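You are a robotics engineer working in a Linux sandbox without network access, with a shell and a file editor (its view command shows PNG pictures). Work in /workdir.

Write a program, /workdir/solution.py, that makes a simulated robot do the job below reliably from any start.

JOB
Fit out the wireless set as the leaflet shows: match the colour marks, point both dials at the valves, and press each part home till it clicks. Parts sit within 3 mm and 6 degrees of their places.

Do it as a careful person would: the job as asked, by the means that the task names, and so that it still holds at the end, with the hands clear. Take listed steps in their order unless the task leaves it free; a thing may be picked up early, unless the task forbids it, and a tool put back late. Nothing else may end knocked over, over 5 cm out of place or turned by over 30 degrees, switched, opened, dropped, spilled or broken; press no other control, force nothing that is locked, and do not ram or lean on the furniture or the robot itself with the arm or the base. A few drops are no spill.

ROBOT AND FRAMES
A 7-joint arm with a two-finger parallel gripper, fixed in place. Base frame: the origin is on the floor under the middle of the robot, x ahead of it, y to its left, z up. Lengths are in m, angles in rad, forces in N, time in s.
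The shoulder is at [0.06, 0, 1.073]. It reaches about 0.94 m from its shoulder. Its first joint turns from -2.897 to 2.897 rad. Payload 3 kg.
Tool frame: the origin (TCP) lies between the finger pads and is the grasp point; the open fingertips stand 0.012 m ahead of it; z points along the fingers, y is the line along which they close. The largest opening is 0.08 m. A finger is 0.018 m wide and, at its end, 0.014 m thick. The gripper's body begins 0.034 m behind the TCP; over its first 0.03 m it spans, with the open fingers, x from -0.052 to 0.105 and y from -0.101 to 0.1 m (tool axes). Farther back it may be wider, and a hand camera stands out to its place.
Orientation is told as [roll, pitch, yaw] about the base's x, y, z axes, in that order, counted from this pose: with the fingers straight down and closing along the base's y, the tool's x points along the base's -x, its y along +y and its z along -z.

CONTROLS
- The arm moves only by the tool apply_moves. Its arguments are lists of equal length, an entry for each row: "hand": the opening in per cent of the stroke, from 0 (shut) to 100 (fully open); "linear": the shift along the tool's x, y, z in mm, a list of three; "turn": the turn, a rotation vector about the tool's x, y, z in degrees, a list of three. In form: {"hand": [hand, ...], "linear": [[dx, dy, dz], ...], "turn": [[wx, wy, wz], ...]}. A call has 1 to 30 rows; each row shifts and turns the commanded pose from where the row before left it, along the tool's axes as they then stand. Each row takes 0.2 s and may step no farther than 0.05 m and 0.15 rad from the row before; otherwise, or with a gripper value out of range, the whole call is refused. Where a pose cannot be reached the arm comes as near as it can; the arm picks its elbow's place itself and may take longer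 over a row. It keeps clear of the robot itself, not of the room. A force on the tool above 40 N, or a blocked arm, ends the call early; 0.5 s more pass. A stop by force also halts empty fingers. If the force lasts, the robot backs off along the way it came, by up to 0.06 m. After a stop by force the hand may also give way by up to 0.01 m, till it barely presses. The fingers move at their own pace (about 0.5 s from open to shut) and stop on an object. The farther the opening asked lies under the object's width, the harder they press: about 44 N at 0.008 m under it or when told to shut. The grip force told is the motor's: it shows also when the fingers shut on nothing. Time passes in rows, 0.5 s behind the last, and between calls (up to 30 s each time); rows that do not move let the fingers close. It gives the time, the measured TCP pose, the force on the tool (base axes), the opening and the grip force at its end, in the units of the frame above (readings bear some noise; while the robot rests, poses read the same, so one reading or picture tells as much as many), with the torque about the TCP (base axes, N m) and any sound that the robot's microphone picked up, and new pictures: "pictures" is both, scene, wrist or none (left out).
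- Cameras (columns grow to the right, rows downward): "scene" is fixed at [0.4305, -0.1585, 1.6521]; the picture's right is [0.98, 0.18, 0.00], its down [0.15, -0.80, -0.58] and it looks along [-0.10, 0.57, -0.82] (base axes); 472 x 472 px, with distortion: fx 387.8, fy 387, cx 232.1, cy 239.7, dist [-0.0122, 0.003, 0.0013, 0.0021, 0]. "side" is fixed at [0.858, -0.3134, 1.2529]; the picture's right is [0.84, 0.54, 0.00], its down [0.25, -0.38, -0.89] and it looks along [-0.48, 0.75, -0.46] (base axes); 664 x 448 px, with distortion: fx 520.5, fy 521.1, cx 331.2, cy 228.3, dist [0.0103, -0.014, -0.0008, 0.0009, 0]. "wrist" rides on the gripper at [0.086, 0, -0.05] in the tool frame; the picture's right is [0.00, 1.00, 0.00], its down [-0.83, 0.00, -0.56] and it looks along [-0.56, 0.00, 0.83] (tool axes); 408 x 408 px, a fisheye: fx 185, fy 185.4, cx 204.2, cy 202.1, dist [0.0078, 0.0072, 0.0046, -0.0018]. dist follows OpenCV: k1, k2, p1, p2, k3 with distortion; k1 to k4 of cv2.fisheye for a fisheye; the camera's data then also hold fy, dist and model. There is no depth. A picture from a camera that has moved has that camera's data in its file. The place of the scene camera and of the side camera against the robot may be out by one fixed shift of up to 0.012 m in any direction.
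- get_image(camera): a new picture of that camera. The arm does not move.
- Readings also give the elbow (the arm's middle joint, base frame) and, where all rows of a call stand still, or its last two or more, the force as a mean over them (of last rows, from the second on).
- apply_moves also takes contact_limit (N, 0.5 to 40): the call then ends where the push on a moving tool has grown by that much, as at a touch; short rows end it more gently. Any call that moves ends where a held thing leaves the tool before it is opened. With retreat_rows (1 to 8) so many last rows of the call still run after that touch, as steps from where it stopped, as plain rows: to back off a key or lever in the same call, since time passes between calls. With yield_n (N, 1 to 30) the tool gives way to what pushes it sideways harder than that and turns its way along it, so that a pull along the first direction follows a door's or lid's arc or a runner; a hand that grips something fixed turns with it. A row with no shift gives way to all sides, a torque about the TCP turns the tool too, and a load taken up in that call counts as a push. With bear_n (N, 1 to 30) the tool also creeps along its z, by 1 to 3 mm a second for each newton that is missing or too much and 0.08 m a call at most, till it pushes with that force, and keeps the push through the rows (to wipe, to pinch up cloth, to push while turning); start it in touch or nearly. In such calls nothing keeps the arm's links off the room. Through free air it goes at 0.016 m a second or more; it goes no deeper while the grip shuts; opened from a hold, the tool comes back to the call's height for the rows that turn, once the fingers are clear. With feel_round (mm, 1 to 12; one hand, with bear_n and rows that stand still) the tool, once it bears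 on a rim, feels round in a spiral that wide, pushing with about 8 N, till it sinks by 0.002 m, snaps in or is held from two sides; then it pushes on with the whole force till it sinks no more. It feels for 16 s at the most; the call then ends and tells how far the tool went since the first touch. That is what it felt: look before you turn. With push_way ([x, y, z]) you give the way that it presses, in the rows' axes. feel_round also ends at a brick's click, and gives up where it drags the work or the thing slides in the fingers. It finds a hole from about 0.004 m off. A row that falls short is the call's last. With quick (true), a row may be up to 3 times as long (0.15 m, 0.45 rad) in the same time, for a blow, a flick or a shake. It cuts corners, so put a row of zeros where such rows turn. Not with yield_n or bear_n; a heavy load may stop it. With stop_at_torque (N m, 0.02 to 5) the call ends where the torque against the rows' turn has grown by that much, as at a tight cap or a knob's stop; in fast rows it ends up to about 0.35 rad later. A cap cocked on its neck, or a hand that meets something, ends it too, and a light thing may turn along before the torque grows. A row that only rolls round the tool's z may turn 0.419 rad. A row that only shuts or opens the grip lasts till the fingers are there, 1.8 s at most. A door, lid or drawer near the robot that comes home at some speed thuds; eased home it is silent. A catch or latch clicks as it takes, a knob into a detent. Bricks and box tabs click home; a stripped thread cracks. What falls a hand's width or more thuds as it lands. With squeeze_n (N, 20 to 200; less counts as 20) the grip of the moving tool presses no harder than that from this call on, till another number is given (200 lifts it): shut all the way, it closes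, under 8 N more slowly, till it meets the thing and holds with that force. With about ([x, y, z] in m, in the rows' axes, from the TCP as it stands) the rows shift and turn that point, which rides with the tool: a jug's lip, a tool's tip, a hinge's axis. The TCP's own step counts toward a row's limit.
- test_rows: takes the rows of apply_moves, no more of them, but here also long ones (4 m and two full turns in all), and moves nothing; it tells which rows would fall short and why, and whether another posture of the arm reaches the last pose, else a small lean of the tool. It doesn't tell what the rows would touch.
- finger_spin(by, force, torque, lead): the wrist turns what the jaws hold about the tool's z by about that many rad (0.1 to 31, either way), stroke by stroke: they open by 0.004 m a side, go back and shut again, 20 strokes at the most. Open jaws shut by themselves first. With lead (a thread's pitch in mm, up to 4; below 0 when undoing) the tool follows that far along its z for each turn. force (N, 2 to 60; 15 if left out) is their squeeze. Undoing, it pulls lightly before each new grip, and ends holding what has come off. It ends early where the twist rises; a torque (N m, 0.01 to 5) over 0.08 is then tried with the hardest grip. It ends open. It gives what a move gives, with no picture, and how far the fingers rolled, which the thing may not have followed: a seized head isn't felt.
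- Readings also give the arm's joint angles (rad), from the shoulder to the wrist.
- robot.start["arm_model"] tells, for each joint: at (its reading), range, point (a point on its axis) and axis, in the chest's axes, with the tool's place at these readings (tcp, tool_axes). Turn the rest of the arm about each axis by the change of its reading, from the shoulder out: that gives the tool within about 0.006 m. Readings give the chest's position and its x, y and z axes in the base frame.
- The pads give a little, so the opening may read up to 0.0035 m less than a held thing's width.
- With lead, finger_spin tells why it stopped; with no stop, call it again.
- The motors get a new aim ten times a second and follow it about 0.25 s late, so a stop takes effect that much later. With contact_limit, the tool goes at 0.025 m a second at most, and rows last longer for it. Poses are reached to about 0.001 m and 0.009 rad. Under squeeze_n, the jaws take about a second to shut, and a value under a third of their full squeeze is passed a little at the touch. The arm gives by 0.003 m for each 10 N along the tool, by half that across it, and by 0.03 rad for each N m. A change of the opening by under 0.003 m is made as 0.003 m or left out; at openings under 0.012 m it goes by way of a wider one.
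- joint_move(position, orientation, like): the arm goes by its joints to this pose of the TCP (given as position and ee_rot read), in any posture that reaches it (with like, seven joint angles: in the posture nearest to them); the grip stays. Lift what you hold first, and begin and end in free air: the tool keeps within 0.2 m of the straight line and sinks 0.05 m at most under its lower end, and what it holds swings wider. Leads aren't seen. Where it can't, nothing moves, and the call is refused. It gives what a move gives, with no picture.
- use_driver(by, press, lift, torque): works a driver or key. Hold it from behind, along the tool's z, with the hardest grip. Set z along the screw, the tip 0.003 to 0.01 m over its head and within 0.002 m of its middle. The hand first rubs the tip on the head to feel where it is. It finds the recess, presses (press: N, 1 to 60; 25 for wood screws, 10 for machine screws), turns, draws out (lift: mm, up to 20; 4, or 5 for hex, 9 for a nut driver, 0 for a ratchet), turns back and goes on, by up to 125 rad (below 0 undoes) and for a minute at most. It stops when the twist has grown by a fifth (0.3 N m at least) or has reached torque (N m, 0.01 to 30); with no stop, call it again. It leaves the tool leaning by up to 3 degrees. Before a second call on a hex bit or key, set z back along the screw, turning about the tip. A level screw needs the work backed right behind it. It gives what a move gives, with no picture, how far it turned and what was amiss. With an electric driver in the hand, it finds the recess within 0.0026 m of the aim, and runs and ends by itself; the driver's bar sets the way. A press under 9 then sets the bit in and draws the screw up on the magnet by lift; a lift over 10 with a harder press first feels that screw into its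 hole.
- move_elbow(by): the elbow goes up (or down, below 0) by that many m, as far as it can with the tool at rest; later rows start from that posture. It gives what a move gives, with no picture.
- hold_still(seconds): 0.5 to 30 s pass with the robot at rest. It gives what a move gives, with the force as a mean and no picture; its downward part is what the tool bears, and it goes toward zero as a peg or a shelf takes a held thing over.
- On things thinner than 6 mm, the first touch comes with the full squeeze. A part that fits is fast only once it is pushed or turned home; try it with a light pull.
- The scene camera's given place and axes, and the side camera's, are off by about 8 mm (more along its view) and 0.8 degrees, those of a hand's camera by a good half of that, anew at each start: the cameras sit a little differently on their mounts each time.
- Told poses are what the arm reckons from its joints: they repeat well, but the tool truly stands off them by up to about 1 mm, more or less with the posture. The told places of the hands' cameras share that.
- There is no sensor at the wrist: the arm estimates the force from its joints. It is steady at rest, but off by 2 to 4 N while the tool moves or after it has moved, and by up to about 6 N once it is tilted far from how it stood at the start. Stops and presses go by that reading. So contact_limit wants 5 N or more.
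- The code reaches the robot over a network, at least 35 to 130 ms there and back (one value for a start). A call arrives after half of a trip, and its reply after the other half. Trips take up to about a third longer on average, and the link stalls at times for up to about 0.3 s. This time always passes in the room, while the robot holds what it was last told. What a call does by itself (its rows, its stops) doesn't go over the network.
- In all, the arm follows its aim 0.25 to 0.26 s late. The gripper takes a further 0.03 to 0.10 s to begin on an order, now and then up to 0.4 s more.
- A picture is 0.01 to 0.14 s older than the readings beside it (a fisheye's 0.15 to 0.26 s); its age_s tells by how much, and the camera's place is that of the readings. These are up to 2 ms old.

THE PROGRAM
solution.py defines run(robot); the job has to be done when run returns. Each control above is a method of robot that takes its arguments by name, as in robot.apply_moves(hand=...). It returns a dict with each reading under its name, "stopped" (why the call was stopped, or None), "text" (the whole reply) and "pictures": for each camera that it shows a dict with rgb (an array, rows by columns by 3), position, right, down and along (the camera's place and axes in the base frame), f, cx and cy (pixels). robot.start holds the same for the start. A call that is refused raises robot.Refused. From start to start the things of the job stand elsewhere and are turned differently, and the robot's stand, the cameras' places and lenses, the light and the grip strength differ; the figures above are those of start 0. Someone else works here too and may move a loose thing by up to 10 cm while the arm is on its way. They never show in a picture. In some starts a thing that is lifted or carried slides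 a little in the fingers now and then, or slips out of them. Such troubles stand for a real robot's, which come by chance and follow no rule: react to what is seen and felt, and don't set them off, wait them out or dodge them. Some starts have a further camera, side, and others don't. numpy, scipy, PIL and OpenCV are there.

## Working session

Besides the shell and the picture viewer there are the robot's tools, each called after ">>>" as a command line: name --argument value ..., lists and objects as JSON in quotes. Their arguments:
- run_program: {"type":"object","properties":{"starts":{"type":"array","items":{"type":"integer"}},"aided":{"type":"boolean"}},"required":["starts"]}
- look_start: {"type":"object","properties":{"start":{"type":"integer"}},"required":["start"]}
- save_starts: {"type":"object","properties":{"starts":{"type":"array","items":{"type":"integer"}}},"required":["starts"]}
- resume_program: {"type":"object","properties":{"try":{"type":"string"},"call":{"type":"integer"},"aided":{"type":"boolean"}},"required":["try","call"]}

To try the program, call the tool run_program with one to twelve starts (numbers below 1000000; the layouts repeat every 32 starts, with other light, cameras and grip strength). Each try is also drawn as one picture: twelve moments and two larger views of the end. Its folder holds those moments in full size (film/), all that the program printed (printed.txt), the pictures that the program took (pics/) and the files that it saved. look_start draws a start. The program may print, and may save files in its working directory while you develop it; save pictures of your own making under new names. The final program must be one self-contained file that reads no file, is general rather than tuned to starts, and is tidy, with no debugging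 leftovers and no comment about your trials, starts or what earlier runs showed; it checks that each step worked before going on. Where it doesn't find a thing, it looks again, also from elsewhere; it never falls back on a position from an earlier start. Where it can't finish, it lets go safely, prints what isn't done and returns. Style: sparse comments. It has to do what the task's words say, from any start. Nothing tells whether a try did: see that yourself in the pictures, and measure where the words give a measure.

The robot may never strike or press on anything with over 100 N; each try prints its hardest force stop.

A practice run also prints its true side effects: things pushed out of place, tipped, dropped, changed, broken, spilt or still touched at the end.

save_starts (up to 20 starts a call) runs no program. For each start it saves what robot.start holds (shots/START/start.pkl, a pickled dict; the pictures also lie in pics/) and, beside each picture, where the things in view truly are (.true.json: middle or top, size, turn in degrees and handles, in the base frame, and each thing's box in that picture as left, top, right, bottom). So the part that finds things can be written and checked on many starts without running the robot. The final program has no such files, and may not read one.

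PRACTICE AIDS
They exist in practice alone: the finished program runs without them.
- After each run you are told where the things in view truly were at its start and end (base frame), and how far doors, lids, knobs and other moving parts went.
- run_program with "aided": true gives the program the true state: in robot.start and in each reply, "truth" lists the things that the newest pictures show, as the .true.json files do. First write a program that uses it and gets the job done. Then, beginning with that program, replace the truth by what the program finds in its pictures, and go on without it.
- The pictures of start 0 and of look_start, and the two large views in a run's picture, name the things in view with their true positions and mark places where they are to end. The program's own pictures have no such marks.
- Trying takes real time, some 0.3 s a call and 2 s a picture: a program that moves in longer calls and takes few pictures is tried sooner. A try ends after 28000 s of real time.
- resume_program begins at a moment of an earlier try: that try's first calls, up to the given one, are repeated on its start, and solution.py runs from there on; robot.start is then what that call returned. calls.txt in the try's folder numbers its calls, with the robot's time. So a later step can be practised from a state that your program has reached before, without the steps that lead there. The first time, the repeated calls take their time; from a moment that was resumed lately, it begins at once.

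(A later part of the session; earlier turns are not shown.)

```bash
cd /workdir; cat > lg.sh <<'EOF'
#!/bin/bash
# short log
grep -v "press \|  >> None\|force on the tool changed" runs/$1/log.txt | cut -c1-${2:-200}
EOF
chmod +x lg.sh; ./lg.sh 018_start19 | sed 's/ model ERR/ mE/; s/ fit ERR/ fE/; s/  */ /g'
```

```text
 48 136 relocate 0.83 [-0. -0.2 -0. ] [ 0. -0. -0.]
 48 184 survey 10 gre(75,-211)74 yel(301,76)78 red(389,-268)80 dia(-154,-182)96 dia(-22,-226)94 blu(-191,-32)61 ora(-380,-9)61 sil(-225,-137)74 sil(-269,-236)73 sil(-315,-3)57 kno(240,-312)94 kno(-7
 48 187 PLAN fit knob [ 240. -312. 12.] -> [-50. -67.] c0.2 (az78 ln10 cam+10) (az15 ln10 cam+10)
 52 223 recheck knob 0.89 0.89 moved [0.1 0.4 0. ] 0.01 ERR [-0.3 -0.5 0.3] tilt 0/0
 55 228 gripped 19.8 22.0 [ 0. -0.3 -0. ] [-0.9 0.3 1.5]
 60 245 align knob 0.97 d [-0.1 0. -0.2] [-0. 0.2 -0. ] set 0.8 [-0.3 0.2 0.5] mE [-0. -0.2 -0.6] tilt 0/0 fE [ 0.1 -0.3 -0.4] tilt 0/0
 62 252 try [0. 0. 0.] 3.17 [ 1.5 0.8 -0.4]
 68 270 PLAN fit knob [-152. -291. 12.] -> [ 0. -67.] c0.2 (az99 ln10 cam-10) (az-165 ln10 cam-10)
 73 287 recheck knob 0.0 0.0 moved [-0. -0. 0.] 0.0 ERR [-41.2 40.5 0.3] tilt 0/0
 81 303 inspect knob 0.9 0.82 moved [ 40.6 -41.5 0. ] 0.01 ERR [-0.6 -1. 0.3] tilt 0/0
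 81 304 PLAN fit knob [ -94. -291. 12.] -> [ 0. -67.] c0.3 (az103 ln10 cam+10) (az15 ln10 cam+10)
 86 314 recheck knob 0.84 0.84 moved [0. 0.5 0. ] 0.01 ERR [-0.6 -0.5 0.3] tilt 0/0
 89 319 gripped 19.5 22.0 [-0.2 -0.1 0.1] [0.5 0.5 0.3]
 94 336 align knob 0.97 d [-0.2 0. -0.5] [-0. 0.2 -0. ] set 0.78 [-0.1 0.3 0.1] mE [-0.6 0.4 -0.2] tilt 0/0 fE [-0.3 0.2 0.2] tilt 0/0
 96 344 try [0. 0. 0.] 2.69 [-0.8 0.7 1.9]
 102 363 PLAN fit knob [ -70. -164. 12.] -> [ 50. -67.] c0.3 (az80 ln10 cam+10) (az15 ln10 cam+10)
 107 373 recheck knob 0.9 0.9 moved [0. 0. 0.] 0.01 ERR [-0.4 -0.4 0.3] tilt 0/0
 110 379 gripped 20.0 22.0 [0.3 0. 0.2] [0.8 0.6 0. ]
 115 395 align knob 0.84 d [-0.1 -0.1 -0.3] [0.1 0.2 0. ] set 0.77 [0. 0.5 0.2] mE [ 0.2 0.3 -0.6] tilt 0/0 fE [ 0.4 0.2 -0.4] tilt 0/0
 117 402 try [0. 0. 0.] 2.63 [-0.1 1.5 0.9]
 124 426 PLAN fit dial [-154. -182. 12.] -> [-118. -67.] c0.2 (az17 ln0 cam-0) (az59 ln0 cam-0)
 129 440 recheck dial 0.96 0.96 moved [-0.5 0.1 -0. ] 0.08 ERR [-1. -0.4 0.2] tilt 0/0
 134 451 gripped 30.9 32.0 [ 0.7 0.2 -0.2] [-1.1 0.8 1.1]
 139 468 align dial 0.89 d [1.3 0.1 2.1] [-0.1 0.2 0.1] set 0.82 [-0.5 0.1 -0.1] mE [-0.6 -0.2 2.1] tilt 0/0 fE [-0.7 -1.5 0. ] tilt 0/0
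 141 478 try [0. 0. 0.] 2.35 [ 0.1 -1.4 -1.8]
 160 531 pressed True [-0.1 -0.8 -1.3]
 161 533 PLAN fit dial [ -22. -226. 12.] -> [118. -67.] c0.3 (az147 ln15 cam+15) (az-30 ln15 cam+15)
 166 544 recheck dial 0.97 0.97 moved [-0.3 0.1 0. ] 0.05 ERR [-0.3 -0.9 0.2] tilt 0/0
 169 552 gripped 30.7 32.0 [-0.4 0.2 0. ] [ 0. -0.7 2.6]
 174 576 align dial 0.82 d [-0.7 0.2 -0.5] [-0.2 -0.5 -0.1] set 0.86 [ 0.4 0.6 -0.1] mE [-0. 0.1 0.7] tilt 0/0 fE [ 0.3 -0.6 1. ] tilt 0/0
 176 583 try [0. 0. 0.] 3.39 [ 0.6 -0.9 -0.8]
 182 607 PLAN drag detector [ 389. -163. 8.] -> [ 375. -221.] c6.4 (az17 ln0 cam-0) (az17 ln0 cam-0)
 187 628 recheck detector 0.93 0.93 moved [0.1 1.1 0. ] 1.64 ERR [-0.9 -0.4 0.5] tilt 90/89
 190 635 drag -2.92 [0.7 0.5 5.2]
 191 642 dragged [1.2 1. 0.1] [3. 0.4 6.7]
 200 660 inspect detector 0.59 0.86 moved [ 1.6 -0.9 -0. ] 6.03 ERR [-1.1 -2.4 0.5] tilt 90/89
 200 662 PLAN stage detector [ 376. -218. 8.] -> [ 281. -273.] c5.3 (az17 ln0 cam-0) (az8 ln0 cam-0)
 204 676 recheck detector 0.81 0.81 moved [ 0.2 0.4 -0. ] 0.46 ERR [-0.8 -2. 0.5] tilt 90/89
 207 683 gripped 33.5 34.0 [-0.1 0.3 -0.3] [-0.3 0.8 0.1]
 212 706 put [0.2 0.3 1. ] [-0.1 0. 1.3]
 214 711 PLAN fit detector [ 281. -273. 8.] -> [38. 5.] c0.3 (az-30 ln49 cam+49) (az-0 ln41 cam-41)
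 218 723 recheck detector 0.82 0.82 moved [0.4 0.5 0. ] 0.09 ERR [-0.3 -1.7 0.8] tilt 90/89
 223 733 gripped 33.3 34.0 [ 1. 0. -0.1] [ 2.7 0.5 -0.4]
 228 759 align detector 0.84 d [0.3 0.3 0.8] [-0.3 -0.4 -0. ] set 0.6 [-0.7 0.6 0. ] mE [ 0.3 -0.3 1.4] tilt 0/1 fE [-0.1 -0.4 0.7] tilt 0/1
 230 769 try [0. 0. 0.] 6.18 [1.9 1.2 0.9]
 236 786 PLAN fit link [ 61. -350. 8.] -> [84. 5.] c0.5 (az-139 ln45 cam+45) (az-0 ln45 cam-45)
 241 800 recheck link 0.98 0.98 moved [ 0.3 -0. -0. ] 1.82 ERR [-0.7 -0.6 0.2] tilt 90/90
 246 807 gripped 33.3 34.0 [ 0.4 -0.1 -0.2] [ 1.4 0.4 -0.2]
 251 830 align link 0.82 d [-0.7 -0.1 -0.3] [ 0.1 -0.9 -0. ] set 0.6 [-0.9 0.8 -0.3] mE [-0.5 -0.2 -0.8] tilt 0/1 fE [-0.6 -0.1 -0.1] tilt 1/1
 253 838 try [0. 0. 0.] 5.94 [ 1.5 -0.1 0.6]
 260 863 PLAN stage link [338. 6. 8.] -> [ -37. -197.] c4.2 (az-74 ln10 cam-10) (az45 ln10 cam-10)
 265 879 recheck link 0.81 0.81 moved [ 0.1 0.5 -0. ] 0.76 ERR [ 0. -0.2 0.2] tilt 90/90
 270 890 gripped 33.0 34.0 [-0.2 0.3 0.2] [-1.3 0.4 0.5]
 275 914 put [0.1 0.2 0.5] [-1.1 0.2 0.7]
 277 919 PLAN fit link [ -37. -197. 8.] -> [128. 5.] c0.4 (az-135 ln49 cam+49) (az-0 ln41 cam-41)
 281 930 recheck link 0.97 0.97 moved [-0.2 -0.4 0. ] 0.16 ERR [-0.4 -0.5 0.1] tilt 90/90
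 285 939 gripped 33.0 34.0 [ 0.4 0. -0.1] [ 1.2 2.4 -0.1]
 290 959 align link 0.82 d [-0.5 0.1 -0.5] [-0.2 -0.3 0.2] set 0.57 [ 0.1 -0. -0.3] mE [-0.2 0.5 -0.8] tilt 0/0 fE [-0.3 0.4 -0.1] tilt 0/0
 294 967 try [0. 0. 0.] 5.45 [-0.1 1.5 2.8]
 302 985 PLAN stage green [ 75. -211. 8.] -> [ 124. -200.] c3.7 (az17 ln0 cam-0) (az-48 ln0 cam-0)
 307 998 recheck green 0.84 0.84 moved [-0.2 -0.4 0.1] 0.44 ERR [-0.8 -0.9 0.4] tilt 90/90
 311 1007 gripped 47.6 49.75 [ 0.3 -0.2 0.3] [ 0.5 0.3 -0.2]
 312 1009 >> stopped in row 2: the held thing left the tool; the commanded pose is now the measured one [] [ 0.5 -1. 0.9] w 0.0
 312 1009 TROUBLE the green slipped out of the hand
 347 1066 relocate 0.8 [ 0.1 -0.3 0. ] [ 0. -0. 0.1]
 347 1092 survey 10 gre(74,-215)73 yel(301,76)78 red(389,-268)80 blu(-191,-32)64 ora(-380,-9)61 sil(-222,-137)73 sil(-269,-236)72 sil(-315,-3)57
 347 1092 PLAN fit green [ 74. -215. 8.] -> [-14. 5.] c3.5 (az112 ln45 cam+45) (az168 ln46 cam-44)
 353 1125 inspect green 0.72 0.91 moved [0.1 0.7 0.2] 0.48 ERR [-0.1 0.5 0.4] tilt 90/90
 353 1125 PLAN fit green [ 73. -215. 8.] -> [-14. 5.] c3.5 (az111 ln45 cam+45) (az168 ln46 cam-44)
 357 1133 recheck green 0.92 0.92 moved [-0.4 -0.1 0. ] 0.42 ERR [-0.5 0.4 0.4] tilt 90/90
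 360 1141 gripped 48.1 50.0 [ 0.1 -0.2 -0. ] [0.8 0.8 0.9]
 365 1164 align green 0.85 d [-1.1 -0.9 -0.4] [ 1.1 -1.1 -0.4] set 0.7 [0.4 0.2 0.1] mE [-0.1 0.1 -0.6] tilt 0/1 fE [-0.2 -0.1 0.6] tilt 2/1
 367 1171 try [0. 0. 0.] 5.82 [ 0.5 0.5 -0.4]
 373 1188 PLAN stage yellow [301. 76. 8.] -> [ 122. -202.] c5.2 (az-152 ln40 cam+40) (az-15 ln40 cam+40)
 374 1192 travel 5 6
 380 1208 recheck yellow 0.82 0.82 moved [-0.7 0.9 0.1] 0.94 ERR [-0.7 -0.7 0.3] tilt 90/90
 383 1215 gripped 44.5 51.18 [-0.1 0.1 -0.4] [-0.1 -0.3 -0.2]
 383 1215 missed [-0.1 0.1 -0.4] [-0.1 -0.3 -0.2]
 393 1235 inspect yellow 0.7 0.8 moved [ 2.2 -1.2 0. ] 7.21 ERR [-0.4 -0.8 0.3] tilt 90/90
 393 1237 PLAN stage yellow [302. 77. 8.] -> [ 122. -202.] c7.6 (az-143 ln30 cam-30) (az-15 ln30 cam-30)
 398 1254 recheck yellow 0.92 0.92 moved [ 0.6 -0.2 0.2] 0.44 ERR [ 0.1 -1. 0.5] tilt 90/90
 403 1263 gripped 45.0 50.66 [-0.7 -0.4 -0.5] [-0.1 -0.8 -0.9]
 406 1274 >> the held thing left the tool; the commanded pose is now the measured one ['heard: thud'] [ 1.8 -1.2 0.3] w 0.0
 406 1274 TROUBLE the held thing left the tool; the commanded pose is now the measured one
 439 1320 relocate 0.82 [-0.2 -0.7 0. ] [ 0. -0. 0.]
 439 1348 survey 10 yel(251,-26)51 red(389,-268)80 blu(-191,-33)62 ora(-380,-9)60 sil(-223,-137)76 sil(-269,-236)72 sil(-315,-3)56
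 439 1354 PLAN drag yellow [251. -26. 18.] -> [265. 11.] c8.6 (az17 ln0 cam+0) (az17 ln0 cam+0)
 445 1393 inspect yellow 0.65 0.86 moved [-0.1 0.5 -0.1] 1.05 ERR [ 0.2 -0.5 -0.2] tilt 108/109
 445 1399 PLAN drag yellow [250. -26. 18.] -> [265. 11.] c8.7 (az17 ln0 cam-0) (az17 ln0 cam-0)
 449 1412 recheck yellow 0.87 0.87 moved [ 0.2 0.3 -0. ] 0.23 ERR [ 0.4 -0.2 -0.2] tilt 108/109
 452 1419 drag -7.0 [-0.2 -0.5 3.8]
 453 1423 dragged [-0.3 -0.2 -6.9] [ 0.8 -0.4 -0.4]
 461 1438 inspect yellow 0.57 0.81 moved [-23.4 -4.8 -3. ] 11.27 ERR [-0.9 -0.2 -0.5] tilt 102/104
 461 1441 PLAN stage yellow [252. -9. 15.] -> [ 6. -202.] c9.4 (az-35 ln22 cam+20) (az-147 ln36 cam+36)
 465 1454 recheck yellow 0.78 0.78 moved [-0.1 -0.2 0.1] 0.59 ERR [-1. -0.5 -0.4] tilt 102/104
 468 1458 gripped 0.0 60.17 [ 0.4 -0.1 -0.2] [0.4 0.8 1.2]
 468 1458 missed [ 0.4 -0.1 -0.2] [0.4 0.8 1.2]
 478 1474 inspect yellow 0.72 0.89 moved [64.2 -5.1 -6.7] 23.38 ERR [ 0.3 -0.9 0.4] tilt 90/90
 478 1475 PLAN stage yellow [301. 33. 8.] -> [ 121. -204.] c8.4 (az-148 ln20 cam+20) (az120 ln20 cam+20)
 484 1491 inspect yellow 0.65 0.85 moved [ 0.1 0.3 -0.1] 0.22 ERR [ 0.4 -0.6 0.3] tilt 90/90
 484 1494 PLAN stage yellow [301. 33. 8.] -> [ 121. -204.] c8.4 (az-148 ln20 cam+20) (az120 ln20 cam+20)
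 488 1506 recheck yellow 0.84 0.84 moved [-0.3 -0.3 0.1] 0.33 ERR [ 0.1 -0.8 0.3] tilt 90/90
 491 1512 gripped 45.0 45.73 [ 0.3 -0.1 0.1] [ 1.9 -0.4 0.8]
 495 1524 >> stopped in row 6: the held thing left the tool; the commanded pose is now the measured one [] [-0.1 0.3 -0.6] w 0.0
 495 1524 TROUBLE the yellow slipped out of the hand
 530 1568 relocate 0.81 [-0.3 -0.6 -0. ] [ 0. -0. 0.]
 530 1589 survey 10 yel(123,-205)73 red(390,-268)81 blu(-191,-33)63 ora(-380,-9)61 sil(-223,-137)73 sil(-269,-236)72 sil(-315,-3)53
 530 1590 PLAN fit yellow [ 123. -205. 8.] -> [-68. 5.] c3.0 (az-48 ln45 cam+45) (az168 ln46 cam-44)
 536 1622 inspect yellow 0.66 0.79 moved [-0.5 -0.1 2. ] 4.79 ERR [-0.6 -0.7 1.3] tilt 85/90
 536 1622 PLAN fit yellow [ 122. -206. 10.] -> [-68. 5.] c0.5 (az-59 ln30 cam-30) (az180 ln55 cam+55)
 540 1633 recheck yellow 0.71 0.71 moved [-0.5 -1.8 -0.4] 0.64 ERR [-1.1 -2.5 1. ] tilt 86/90
 543 1640 gripped 45.0 46.0 [0.3 0.1 0.1] [0.6 0.3 1.3]
 548 1658 align yellow 0.62 d [0.5 0.2 0.7] [-0.4 -0. 0.2] set 0.8 [-0.1 -0.2 0.2] mE [-0.2 0.3 2.4] tilt 0/4 fE [ 0.3 -0.4 2.4] tilt 0/4
 550 1663 try [0. 0. 0.] 13.84 [-1.1 -0.1 12.4]
 553 1671 try [0. 3. 0.] 14.04 [-1.6 -1.3 12.5]
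 556 1678 try [-0. -3. 0.] 13.94 [-3.2 -1.2 13.3]
 559 1686 try [-2.6 1.5 0. ] 13.84 [-0.9 -2.2 10.8]
 562 1693 try [ 2.6 -1.5 0. ] 13.94 [-0.5 -1.6 12.2]
 566 1703 try [-2.6 -1.5 0. ] 13.94 [-1.6 -0.9 11.5]
 570 1712 try [2.6 1.5 0. ] 6.74 [1.9 1.4 1.2]
 576 1728 PLAN stage red [ 390. -268. 8.] -> [ 124. -201.] c3.7 (az17 ln0 cam+0) (az15 ln0 cam-0)
 581 1739 recheck red 0.85 0.85 moved [0.8 0.2 0.2] 0.77 ERR [-0.1 -0.6 0.4] tilt 90/90
 584 1745 gripped 40.3 44.21 [ 0.2 -0.2 -0.3] [-0.3 -1.3 3.7]
 589 1765 put [0.2 0.2 0.4] [1.3 1.3 1.2]
 591 1768 PLAN fit red [ 124. -201. 8.] -> [-122. 5.] c0.3 (az-30 ln30 cam-30) (az180 ln60 cam+60)
 599 1781 inspect red 0.74 0.9 moved [-0.1 1.1 -0. ] 5.62 ERR [-0.2 -0.8 0.3] tilt 90/90
 599 1781 PLAN fit red [ 123. -200. 8.] -> [-122. 5.] c0.5 (az-36 ln30 cam-30) (az180 ln60 cam+60)
 603 1790 recheck red 0.96 0.96 moved [-0.1 0.4 0.2] 0.44 ERR [-0.4 -0.4 0.4] tilt 90/90
 608 1797 gripped 41.1 42.0 [0.9 0. 0.4] [ 0.8 -2.1 1.6]
 613 1819 align red 0.93 d [ 0.5 -0.2 0.6] [ 0.4 0.3 -0.2] set 0.77 [-0.3 0.1 0.3] mE [-0.5 0.1 -0.6] tilt 0/1 fE [ 0.1 -0.3 -0.4] tilt 1/1
 615 1827 try [0. 0. 0.] 6.08 [ 2.5 2. -0.1]
 623 1856 PLAN fit silver [-315. -3. 66.] -> [124. 71.] c0.0 (az13 ln10 cam-10) (az-105 ln10 cam-10)
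 631 1884 inspect silver 0.55 0.7 moved [1. 0.8 3.5] 0.07 ERR [1.2 0.3 4.6] tilt 0/0
 631 1885 PLAN fit silver [-315. -2. 69.] -> [124. 71.] c0.0 (az-148 ln10 cam-10) (az-105 ln10 cam-10)
 638 1909 recheck silver 0.65 0.65 moved [-0.5 -0. -0. ] 0.04 ERR [0.7 0.3 4.5] tilt 0/0
 641 1915 gripped 38.0 40.0 [ 0.2 -0.1 -0. ] [ 0.4 0. -0.8]
 646 1930 align silver 0.82 d [ 2.8 -0.1 2.4] [ 0.1 1. -0. ] set 0.8 [-0.5 0.9 0.1] mE [0.5 0.9 4.6] tilt 0/0 fE [-0.9 0.1 1.8] tilt 1/0
 648 1939 try [0. 0. 0.] 8.39 [-2.7 -1.5 3.6]
 655 1955 PLAN fit orange [-380. -9. 67.] -> [62. 71.] c0.5 (az0 ln20 cam-20) (az-120 ln20 cam-20)
 660 1965 recheck orange 0.74 0.74 moved [-0.2 0.1 0. ] 0.19 ERR [ 0.9 -1. 2.5] tilt 0/0
 664 1973 gripped 37.7 40.0 [-0.1 0.2 0. ] [ 0.6 -0.1 0.2]
 669 1992 align orange 0.86 d [-0.3 0.2 0.1] [-0.1 -0.3 -0. ] set 0.77 [-0.1 1.1 -0. ] mE [-1.8 -0.4 2.4] tilt 0/0 fE [-1.7 -0.3 2.4] tilt 0/0
 673 2008 try [0. 0. 0.] 8.93 [-0.2 -1.8 4.2]
 679 2029 PLAN fit silver [-269. -236. 20.] -> [ 0. 71.] c3.4 (az-104 ln54 cam+54) (az-105 ln30 cam-30)
 684 2041 recheck silver 0.83 0.83 moved [ 0.3 -0. 0. ] 0.14 ERR [-0.2 -1.2 0.3] tilt 84/84
 689 2048 gripped 37.7 40.0 [0.3 0.9 0.4] [ 1. -1.4 1.7]
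 691 2051 >> stopped in row 1: the held thing left the tool; the commanded pose is now the measured one [] [ 1.8 -0.4 -1.1] w 0.0
 691 2051 TROUBLE the silver slipped out of the hand
 702 2075 review kno 0.93 [-0.3 -0.2 -0.2] kno 0.98 [-0.5 -0.2 -0.1] kno 0.97 [-0.4 0. -0.1] dia 0.84 [-0.4 0.3 -0.5] ptr -3 dia 0.79 [-0.6 0.3 0.4] ptr 9 det 0.80 [ 0.2 0.9 -0.6] lin 0.94 [ 0.2
 702 2075 DONE 13 troubles 3
 702 2075 ABORT
```

View /workdir/runs/018_start11/film.png

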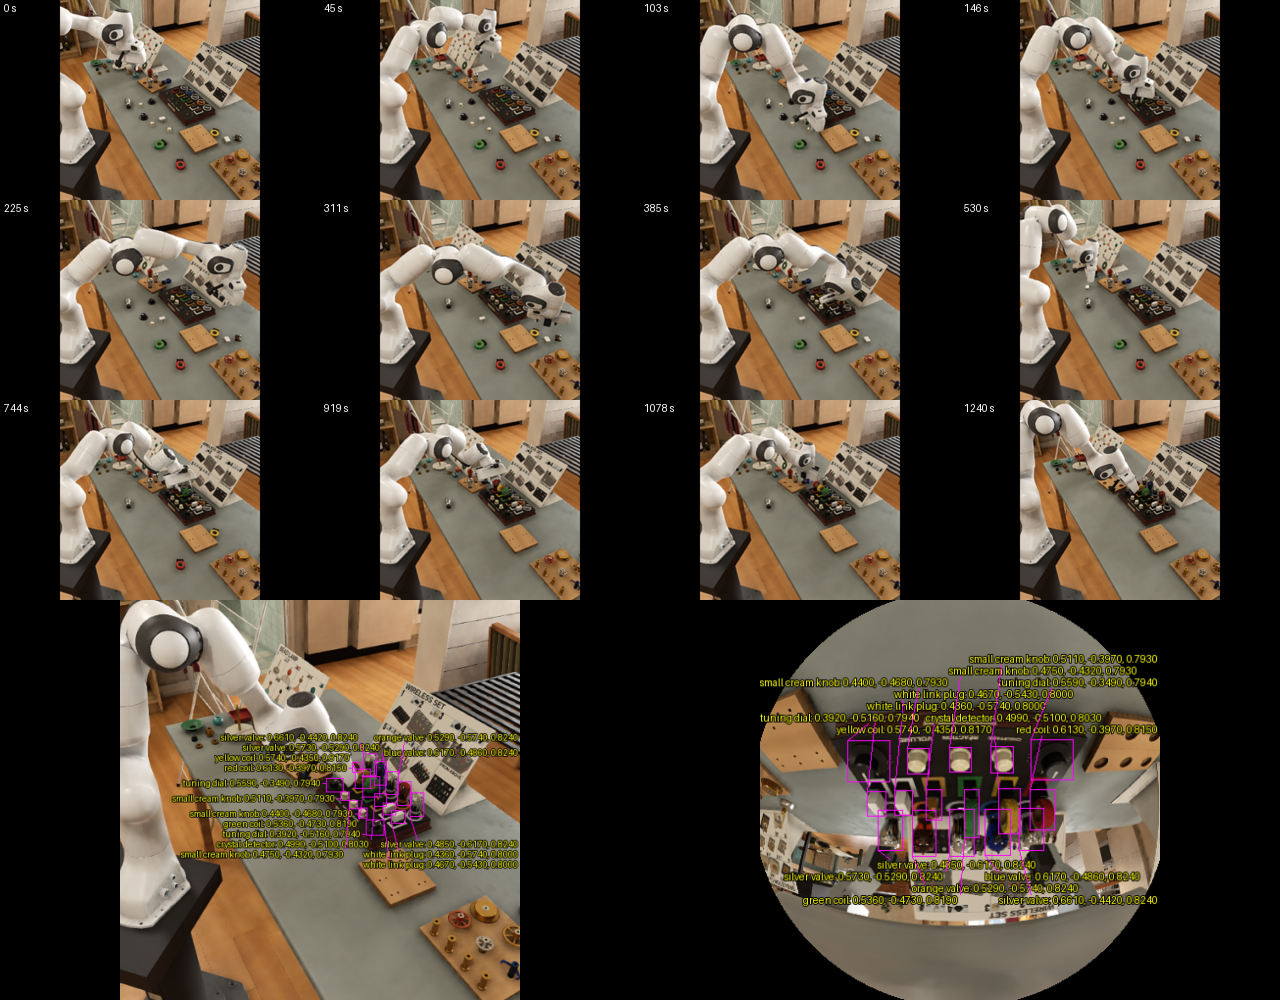

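```bash
cd /workdir; cat > lg.sh <<'EOF'
#!/bin/bash
# short log
grep -v "press \|  >> None\|force on the tool changed" runs/$1/log.txt | sed 's/ model ERR/ mE/; s/ fit ERR/ fE/; s/; the commanded pose is now the measured one//; s/  */ /g; s/\[ /[/g; s/\. / /g' | cut -c1-${2:-170}
EOF
./lg.sh 018_start11 | grep -v "recheck [a-z]* 0\.[789]"
```

```text
 48 140 relocate 0.84 [-0.1 0.1 0 ] [-0 -0 -0.]
 48 187 survey 10 gre(222,-308)76 yel(293,-4)63 red(382,-281)70 dia(-18,-285)99 dia(-129,-174)97 blu(-272,33)81 ora(-379,-59)59 sil(-188,-315)75 sil(-313,-48)56 sil(-269,
 48 189 PLAN fit knob [150 -207 12.] -> [-50 -67.] c0.2 (az87 ln10 cam+10) (az135 ln10 cam+10)
 55 230 gripped 19.9 22.0 [0.3 0.2 0.1] [1 2.5 0.3]
 60 246 align knob 0.81 d [0.1 0.1 0.1] [-0.1 0.2 -0 ] set 0.86 [-0.2 0.2 0.2] mE [-0.3 0.6 -0.3] tilt 0/0 fE [-0.4 0.7 -0.3] tilt 0/0
 62 252 try [0 0 0.] 3.02 [1.6 2.6 -0.8]
 68 267 PLAN fit knob [-127 -253 12.] -> [0 -67.] c0.3 (az110 ln10 cam+10) (az135 ln10 cam+10)
 76 281 gripped 20.0 22.0 [0.2 0.1 0.2] [1.6 -0.7 -0.4]
 81 296 align knob 1.0 d [0.9 0.1 1.1] [-0.1 0.3 -0 ] set 0.81 [-0.1 0.3 -0 ] mE [-0.6 0.4 2.9] tilt 0/1 fE [-1.6 0.5 2 ] tilt 0/1
 83 304 try [0 0 0.] 5.18 [-4 1.8 7.3]
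 88 315 PLAN fit knob [63 -269 12.] -> [50 -67.] c0.3 (az75 ln20 cam+20) (az135 ln20 cam+20)
 98 332 gripped 19.8 22.0 [0.4 -0.1 -0.2] [1.5 2.8 -1.9]
 100 338 >> stopped in row 3: the held thing left the tool [] [0.9 1 -2.3] w 0.0
 100 338 TROUBLE the knob slipped out of the hand
 135 396 relocate 0.85 [-0.2 0 0 ] [-0 -0 -0.]
 135 430 survey 10 gre(222,-308)75 yel(293,-4)59 red(383,-281)68 dia(-18,-285)99 dia(-129,-174)96 blu(-272,33)81 ora(-378,-59)59 sil(-188,-316)75 sil(-269,-114)53 sil(-31
 135 430 PLAN fit knob [63 -269 12.] -> [50 -67.] c0.3 (az74 ln20 cam+20) (az135 ln20 cam+20)
 139 480 recheck knob 1.0 1.0 moved [0 -0.1 0 ] 0.0 ERR [0.4 0.4 0.2] tilt 0/0
 142 488 gripped 19.8 22.0 [0.2 -0 0.1] [1 0.9 -0.3]
 147 508 align knob 0.74 d [0.1 0 -0 ] [0 0.1 -0 ] set 0.84 [-0.1 -0.3 -0.2] mE [0.3 0.3 -0.7] tilt 0/0 fE [0.3 0.4 -0.7] tilt 0/0
 149 516 try [0 0 0.] 3.52 [2.3 3 -1.6]
 154 531 PLAN fit dial [-129 -174 12.] -> [-118 -67.] c0.3 (az104 ln15 cam+15) (az90 ln15 cam+15)
 162 549 gripped 31.0 32.0 [0 0.1 0.4] [1.2 1.2 -0.5]
 167 563 align dial 0.8 d [0.1 -0.2 0.2] [0.2 0 0.1] set 0.85 [-0.1 0.2 0.1] mE [0.5 -0.1 0.1] tilt 0/0 fE [0.3 -0.1 -0 ] tilt 0/0
 169 570 try [0 0 0.] 2.7 [0.5 2.3 -0.2]
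 175 583 PLAN fit dial [-18 -285 12.] -> [118 -67.] c0.4 (az125 ln15 cam+15) (az-30 ln15 cam+15)
 185 604 gripped 31.0 32.0 [-0.4 0.5 -0.1] [0 0.3 -1.8]
 190 623 align dial 0.77 d [-1.1 0.1 -1.1] [-0.3 -0.1 0 ] set 0.88 [-0.3 -0.4 0 ] mE [1.4 0.4 0.1] tilt 0/0 fE [0.1 -0 0.8] tilt 0/0
 192 631 try [0 0 0.] 3.55 [0.9 2.8 0 ]
 198 652 PLAN stage detector [378 84 8.] -> [-349 -245.] c4.6 (az-136 ln30 cam+30) (az60 ln30 cam+30)
 207 674 inspect detector 0.69 0.88 moved [0.1 -0.3 -0 ] 1.46 ERR [-0.3 -0.1 0.5] tilt 90/89
 207 677 PLAN stage detector [378 85 8.] -> [-349 -245.] c4.6 (az-134 ln30 cam+30) (az60 ln30 cam+30)
 214 703 gripped 33.4 34.0 [0.1 0.3 0.2] [0.6 1.4 0.9]
 220 736 put [-0.1 0.5 0.6] [2.2 1.5 -1.6]
 222 740 PLAN fit detector [-349 -245 8.] -> [38 5.] c0.3 (az-120 ln49 cam+49) (az-0 ln41 cam-41)
 229 758 gripped 33.5 34.0 [-0.2 -0.2 0 ] [3 2.4 2.9]
 234 783 align detector 0.73 d [-0.4 0 -0.4] [0.3 -0 -0.5] set 0.58 [0.4 0.7 0 ] mE [0.2 -0.2 0.5] tilt 0/1 fE [0.1 -0.2 1.1] tilt 1/1
 236 794 try [0 0 0.] 12.61 [-4.8 6.8 14.8]
 241 808 try [0 3 0.] 12.31 [-3.2 6.1 14.3]
 244 819 try [-0 -3 0.] 12.41 [-2 4.1 11.6]
 247 831 try [-2.6 1.5 0 ] 12.61 [-1.1 6.7 13.6]
 252 849 try [2.6 -1.5 0 ] 12.51 [-1.9 6.5 11.8]
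 255 862 try [-2.6 -1.5 0 ] 12.71 [-0.7 4.4 11.4]
 258 876 try [2.6 1.5 0 ] 11.51 [-2.2 5.2 9 ]
 259 880 NOSOCKET
 263 922 put [-0.1 0.1 -0.1] [2.1 1.8 2.9]
 273 944 inspect detector 0.66 0.83 moved [-0 0.4 0.1] 0.25 ERR [-1.2 0 0.5] tilt 90/89
 273 944 PLAN fit detector [-47 -197 8.] -> [38 5.] c0.8 (az-45 ln35 cam-35) (az180 ln55 cam+55)
 281 961 gripped 33.4 34.0 [0 -0.3 0.2] [0.8 0.9 2.2]
 286 981 align detector 0.91 d [0.5 0.1 0.6] [-0.1 0.5 0 ] set 0.83 [-0.3 -0.3 -0 ] mE [0.1 0.8 0.9] tilt 0/1 fE [-0.4 0.3 1 ] tilt 1/1
 288 989 try [0 0 0.] 5.82 [1 1.1 -0.6]
 294 1006 PLAN stage link [52 -197 8.] -> [-349 -245.] c3.5 (az79 ln10 cam+10) (az120 ln10 cam+10)
 304 1028 gripped 35.0 36.0 [0.6 0 -0.3] [0.7 1.9 -0.5]
 309 1042 put [-0.3 0.6 -0.4] [2.8 2.3 0.8]
 311 1046 PLAN fit link [-349 -245 8.] -> [84 5.] c0.1 (az-150 ln45 cam+45) (az-0 ln45 cam-45)
 319 1062 gripped 33.2 34.0 [0.3 0 0.1] [2 1.1 0.5]
 324 1079 align link 0.68 d [-0.1 0.2 -0.2] [-0.4 0.1 0.3] set 0.59 [0.1 0.3 -0.9] mE [0.2 -0.4 0.4] tilt 0/0 fE [0 -0.3 0.7] tilt 0/0
 326 1085 try [0 0 0.] 6.29 [2.2 1 1.2]
 334 1100 PLAN stage link [359 25 8.] -> [-348 -245.] c4.3 (az-121 ln10 cam+10) (az75 ln10 cam+10)
 342 1113 gripped 33.7 39.05 [-0.3 -0 -0 ] [3.4 2.3 0 ]
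 348 1139 put [0.2 0 1.1] [-0.3 1.4 1.3]
 350 1142 PLAN fit link [-348 -245 8.] -> [128 5.] c0.1 (az-90 ln45 cam+45) (az-0 ln45 cam-45)
 355 1154 recheck link 0.36 0.36 moved [0.2 0.1 -0 ] 179.83 ERR [-3.9 3.3 0.3] tilt 90/90
 363 1167 inspect link 0.78 0.94 moved [-3.2 6.5 -0.1] 15.4 ERR [-0 0.2 0.2] tilt 90/90
 363 1168 PLAN fit link [-350 -252 8.] -> [128 5.] c0.1 (az-105 ln45 cam+45) (az-0 ln45 cam-45)
 371 1181 gripped 33.2 34.0 [0.3 -0 0 ] [4.9 1.9 0.3]
 376 1199 align link 0.75 d [-0.6 0.3 -0.5] [-0.5 -0.3 0.3] set 0.59 [0.1 0.2 -0 ] mE [-0.1 0.2 0.4] tilt 0/0 fE [-0.3 0.4 1.2] tilt 0/0
 380 1209 try [0 0 0.] 5.92 [0.5 0.2 -0.6]
 387 1227 PLAN fit green [222 -308 8.] -> [-14 5.] c0.2 (az-81 ln30 cam-30) (az180 ln60 cam+60)
 395 1245 inspect green 0.7 0.9 moved [0.4 -0.1 0.1] 0.83 ERR [-0.1 0.5 0.3] tilt 90/90
 395 1245 PLAN fit green [222 -308 8.] -> [-14 5.] c0.3 (az-82 ln30 cam-30) (az180 ln60 cam+60)
 404 1265 gripped 49.1 50.0 [0.6 -0.3 0.1] [2.6 2.8 1.2]
 407 1273 >> the held thing left the tool ['heard: thud'] [3.4 3.2 0 ] w 0.0
 407 1273 TROUBLE the held thing left the tool
 440 1318 relocate 0.81 [-0.2 0.1 0 ] [-0 -0 -0.]
 440 1346 survey 10 gre(152,-193)72 yel(293,-4)62 red(382,-281)70 blu(-272,33)79 ora(-378,-59)59 sil(-188,-315)78 sil(-269,-114)55 sil(-313,-49)53
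 440 1347 PLAN fit green [152 -193 8.] -> [-14 5.] c4.4 (az-60 ln22 cam-22) (az180 ln68 cam+68)
 446 1387 inspect green 0.68 0.92 moved [0.2 -0.3 0.1] 0.23 ERR [-0.3 0.1 0.3] tilt 90/90
 446 1389 PLAN stage green [152 -193 8.] -> [-340 -240.] c4.6 (az133 ln0 cam+0) (az33 ln0 cam-0)
 453 1407 gripped 49.2 49.59 [0.1 0.1 -0.4] [1.4 1.1 1.5]
 458 1426 put [-0 -0.1 0.4] [2 2.9 1.4]
 460 1429 PLAN fit green [-340 -240 8.] -> [-14 5.] c0.2 (az30 ln30 cam-30) (az180 ln60 cam+60)
 468 1441 inspect green 0.66 0.94 moved [0.2 -0 1.1] 1.53 ERR [-0.7 -0.1 1.1] tilt 89/90
 468 1441 PLAN fit green [-340 -239 9.] -> [-14 5.] c0.2 (az31 ln29 cam-29) (az180 ln60 cam+60)
 475 1454 gripped 49.0 50.0 [-0.2 0.1 -0.2] [-0.2 1.6 -0.9]
 480 1470 align green 0.77 d [-0.8 -0.3 -1 ] [0.5 -2.8 -0.2] set 0.81 [-0.2 -0.1 0 ] mE [1 0.7 1.4] tilt 0/2 fE [1.2 0.6 1.2] tilt 3/2
 482 1477 try [0 0 0.] 12.04 [-2.9 5.6 15.4]
 485 1486 try [0 3 0.] 12.24 [-1.1 5.3 13.8]
 488 1493 try [-0 -3 0.] 12.04 [-0.4 3 14 ]
 491 1500 try [-2.6 1.5 0 ] 5.94 [2.6 2.4 0 ]
 497 1513 PLAN stage yellow [293 -4 8.] -> [120 -201.] c4.8 (az112 ln10 cam+10) (az135 ln10 cam+10)
 505 1529 gripped 43.8 45.83 [-0.3 0 -0.1] [2.1 0.5 0.6]
 510 1544 put [-0 -0.4 0.3] [0.2 0.4 -0.2]
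 512 1547 PLAN fit yellow [120 -201 8.] -> [-68 5.] c0.0 (az-30 ln30 cam-30) (az180 ln60 cam+60)
 520 1559 inspect yellow 0.68 0.81 moved [-0.2 0.4 0.4] 1.08 ERR [-0.2 0.4 0.4] tilt 90/90
 520 1559 PLAN fit yellow [120 -201 8.] -> [-68 5.] c0.0 (az-31 ln30 cam-30) (az180 ln60 cam+60)
 528 1572 gripped 45.1 46.0 [0.4 0.3 -0.1] [2.3 1.6 0.4]
 533 1588 align yellow 0.79 d [-0.5 -0.2 -0.6] [0.2 -3.2 -0 ] set 0.83 [-0.2 -0.3 -0 ] mE [1.2 1 -1.4] tilt 0/1 fE [1 0.5 -1.6] tilt 3/1
 535 1594 try [0 0 0.] 9.78 [0.1 4.1 10.5]
 538 1601 try [0 3 0.] 9.98 [-0.1 3.4 9.5]
 541 1609 try [-0 -3 0.] 9.98 [-0.6 3.6 9.3]
 544 1617 try [-2.6 1.5 0 ] 10.08 [0 4.4 8.6]
 547 1626 try [2.6 -1.5 0 ] 9.78 [-0.7 2.5 8.8]
 552 1638 try [-2.6 -1.5 0 ] 9.88 [2 4.2 10 ]
 555 1645 try [2.6 1.5 0 ] 9.88 [1.1 4.2 10.1]
 556 1649 NOSOCKET
 561 1667 put [-0.1 -0.8 0.6] [0.5 -0.3 1 ]
 571 1680 inspect yellow 0.69 0.79 moved [-1.1 -0.5 0.3] 0.62 ERR [-0.1 0.6 0.3] tilt 90/90
 571 1681 PLAN fit yellow [121 -201 8.] -> [-68 5.] c3.0 (az-30 ln30 cam-30) (az180 ln60 cam+60)
 580 1694 gripped 45.0 46.0 [-0.1 0.1 -0.7] [0.3 2.4 0.1]
 585 1710 align yellow 0.91 d [0.4 -0.3 0.3] [0.1 -0.8 0.1] set 0.81 [-0.2 -0.2 -0.2] mE [0.8 1.1 -0.5] tilt 0/1 fE [0.4 0.4 -0.3] tilt 1/1
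 587 1714 try [0 0 0.] 5.92 [2.6 1.5 1.1]
 594 1730 PLAN fit red [382 -281 8.] -> [-122 5.] c0.0 (az-28 ln30 cam-30) (az180 ln60 cam+60)
 602 1743 inspect red 0.68 0.93 moved [-0 -0.2 0.1] 0.26 ERR [-0.3 0.3 0.2] tilt 90/90
 602 1743 PLAN fit red [382 -280 8.] -> [-122 5.] c0.0 (az-28 ln30 cam-30) (az180 ln60 cam+60)
 612 1765 gripped 41.0 42.0 [-0.3 0.4 -0.1] [1 1.7 -0.1]
 617 1784 align red 0.93 d [2.4 -0.2 2.6] [0.4 3.5 -0.2] set 0.76 [-0.2 -0.1 -0.1] mE [0.4 0.1 -1.2] tilt 0/1 fE [-1 -1.6 -0.4] tilt 3/1
 619 1789 try [0 0 0.] 11.24 [-0.7 3.4 11.9]
 622 1796 try [0 3 0.] 11.44 [-0.5 2.4 13.8]
 625 1804 try [-0 -3 0.] 11.34 [0.3 1.6 12.9]
 629 1817 try [-2.6 1.5 0 ] 11.44 [-2.4 3.9 13.9]
 633 1831 try [2.6 -1.5 0 ] 11.24 [0.7 3.2 11.1]
 636 1842 try [-2.6 -1.5 0 ] 11.04 [-1.2 3.3 11.3]
 640 1857 try [2.6 1.5 0 ] 11.14 [1.7 3.8 9.6]
 641 1860 NOSOCKET
 646 1886 put [-0.1 0.1 0.2] [1.8 2.9 -1.3]
 656 1902 inspect red 0.68 0.93 moved [0.3 0.9 1.7] 7.43 ERR [-0.1 0.5 1.1] tilt 88/90
 656 1903 PLAN fit red [360 -266 10.] -> [-122 5.] c2.7 (az-1 ln33 cam-33) (az-164 ln58 cam+48)
 663 1914 gripped 40.9 42.0 [0.3 -0.1 0.2] [-0.2 1.3 0.9]
 668 1937 align red 0.95 d [1.1 0.1 1.3] [0.1 -0.3 -0.1] set 0.77 [0 -0.2 -0 ] mE [0.4 0.9 0.8] tilt 0/2 fE [-1 -0.3 0.9] tilt 0/2
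 670 1943 try [0 0 0.] 12.28 [-1.3 2.8 12.4]
 673 1950 try [0 3 0.] 12.28 [0.2 4.1 13 ]
 676 1957 try [-0 -3 0.] 12.28 [-0.4 3.3 13.8]
 680 1967 try [-2.6 1.5 0 ] 12.38 [1.1 6.9 13.9]
 684 1980 try [2.6 -1.5 0 ] 6.18 [3.7 1.8 0.5]
 691 1998 PLAN fit silver [-269 -114 66.] -> [-124 71.] c0.0 (az132 ln0 cam-0) (az-84 ln0 cam+0)
 700 2022 inspect silver 0.55 0.65 moved [0.2 -0.1 0.1] 0.02 ERR [0.1 -0.1 1.6] tilt 0/0
 700 2024 PLAN fit silver [-313 -49 66.] -> [-124 71.] c0.0 (az133 ln0 cam+0) (az-84 ln0 cam+0)
 707 2043 inspect silver 0.64 0.79 moved [2.6 0.3 -3.1] 0.05 ERR [2.3 0.2 -1.1] tilt 0/0
 707 2043 PLAN fit silver [-269 -113 66.] -> [-124 71.] c0.0 (az136 ln0 cam+0) (az-84 ln0 cam+0)
 717 2059 gripped 38.2 40.0 [-0.6 0.2 -0.2] [2.2 1.6 0.6]
 722 2073 align silver 0.75 d [0.5 0.2 0.2] [-0.2 0.4 -0 ] set 0.79 [0.1 0 -0.1] mE [0.7 0.1 0.6] tilt 0/0 fE [0.5 0.2 0.4] tilt 0/0
 724 2080 try [0 0 0.] 8.35 [0.4 2.1 3.8]
 730 2102 PLAN stage blue [-272 33 21.] -> [11 -207.] c5.0 (az133 ln0 cam-0) (az135 ln17 cam+17)
 742 2133 gripped 38.2 39.39 [-0.4 0.4 -0.2] [1.5 0.3 -0.7]
 747 2158 put [0.1 0.5 2 ] [2 -0.3 -0.7]
 749 2162 PLAN fit blue [11 -207 19.] -> [-62 71.] c1.3 (az-45 ln54 cam+54) (az-45 ln30 cam-30)
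 757 2179 gripped 38.0 40.0 [0.1 -0.1 -0.2] [2.1 -0.6 1.9]
 762 2200 align blue 0.83 d [0.2 0.6 -0.2] [-0.5 0.2 0.3] set 0.64 [0 0.5 -0.3] mE [0.2 -0 1 ] tilt 0/0 fE [0.1 0.2 1.1] tilt 0/0
 764 2209 try [0 0 0.] 8.71 [-0.3 1.5 5.5]
 770 2225 PLAN fit silver [-315 -47 63.] -> [0 71.] c0.0 (az-13 ln5 cam-5) (az-135 ln5 cam-5)
 780 2243 gripped 38.2 40.0 [0.3 0.1 -0.1] [0.8 3.3 -0.2]
 785 2262 align silver 0.84 d [-0.9 0.9 -0.8] [-0.8 -0.3 0.1] set 0.77 [0 0.1 -0.1] mE [0 -0.8 -1.9] tilt 0/2 fE [0.4 -1.4 -1 ] tilt 1/2
 787 2271 try [0 0 0.] 7.56 [0.7 1 2.7]
 793 2286 PLAN fit orange [-378 -59 67.] -> [62 71.] c0.1 (az0 ln15 cam-15) (az-30 ln15 cam-15)
 801 2305 inspect orange 0.73 0.79 moved [0.9 -0.2 -1.8] 0.07 ERR [0.5 0.5 1.6] tilt 0/0
 801 2307 PLAN fit orange [-379 -58 66.] -> [62 71.] c0.1 (az-14 ln15 cam-15) (az-30 ln15 cam-15)
 811 2327 gripped 38.4 40.0 [0.4 -0.5 -0.5] [1.5 -0.3 -0.5]
 816 2344 align orange 0.82 d [0.8 0.7 -0 ] [-0.5 0.5 0.1] set 0.79 [0.1 0.1 -0.2] mE [0.8 0.2 0.6] tilt 0/0 fE [0.4 0.4 0.5] tilt 1/0
 820 2360 try [0 0 0.] 9.14 [-3 3.8 5.1]
 826 2379 PLAN fit silver [-188 -315 20.] -> [124 71.] c0.6 (az165 ln49 cam+49) (az-15 ln35 cam-35)
 835 2398 gripped 38.3 40.0 [0.3 -0.3 -0.2] [0 2.4 1.3]
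 840 2419 align silver 0.72 d [-0.7 1.3 -0.5] [-0.9 -0.2 0.5] set 0.75 [0.3 0.5 0 ] mE [0.8 -0.1 0.3] tilt 0/0 fE [0.6 0.3 1.1] tilt 1/0
 842 2427 try [0 0 0.] 9.29 [-1.5 5.1 7.2]
 859 2470 review kno 0.93 [-0.5 0.2 0.1] kno 0.96 [-0.4 0.2 0.3] kno 0.94 [-0.3 0.3 0.2] dia 0.80 [0.1 0.2 -0 ] ptr -6 dia 0.75 [-0.1 0.1 0.4] ptr 3 det 0.77 [0.6 -0.4 -0
 859 2470 DONE 16 troubles 2
```

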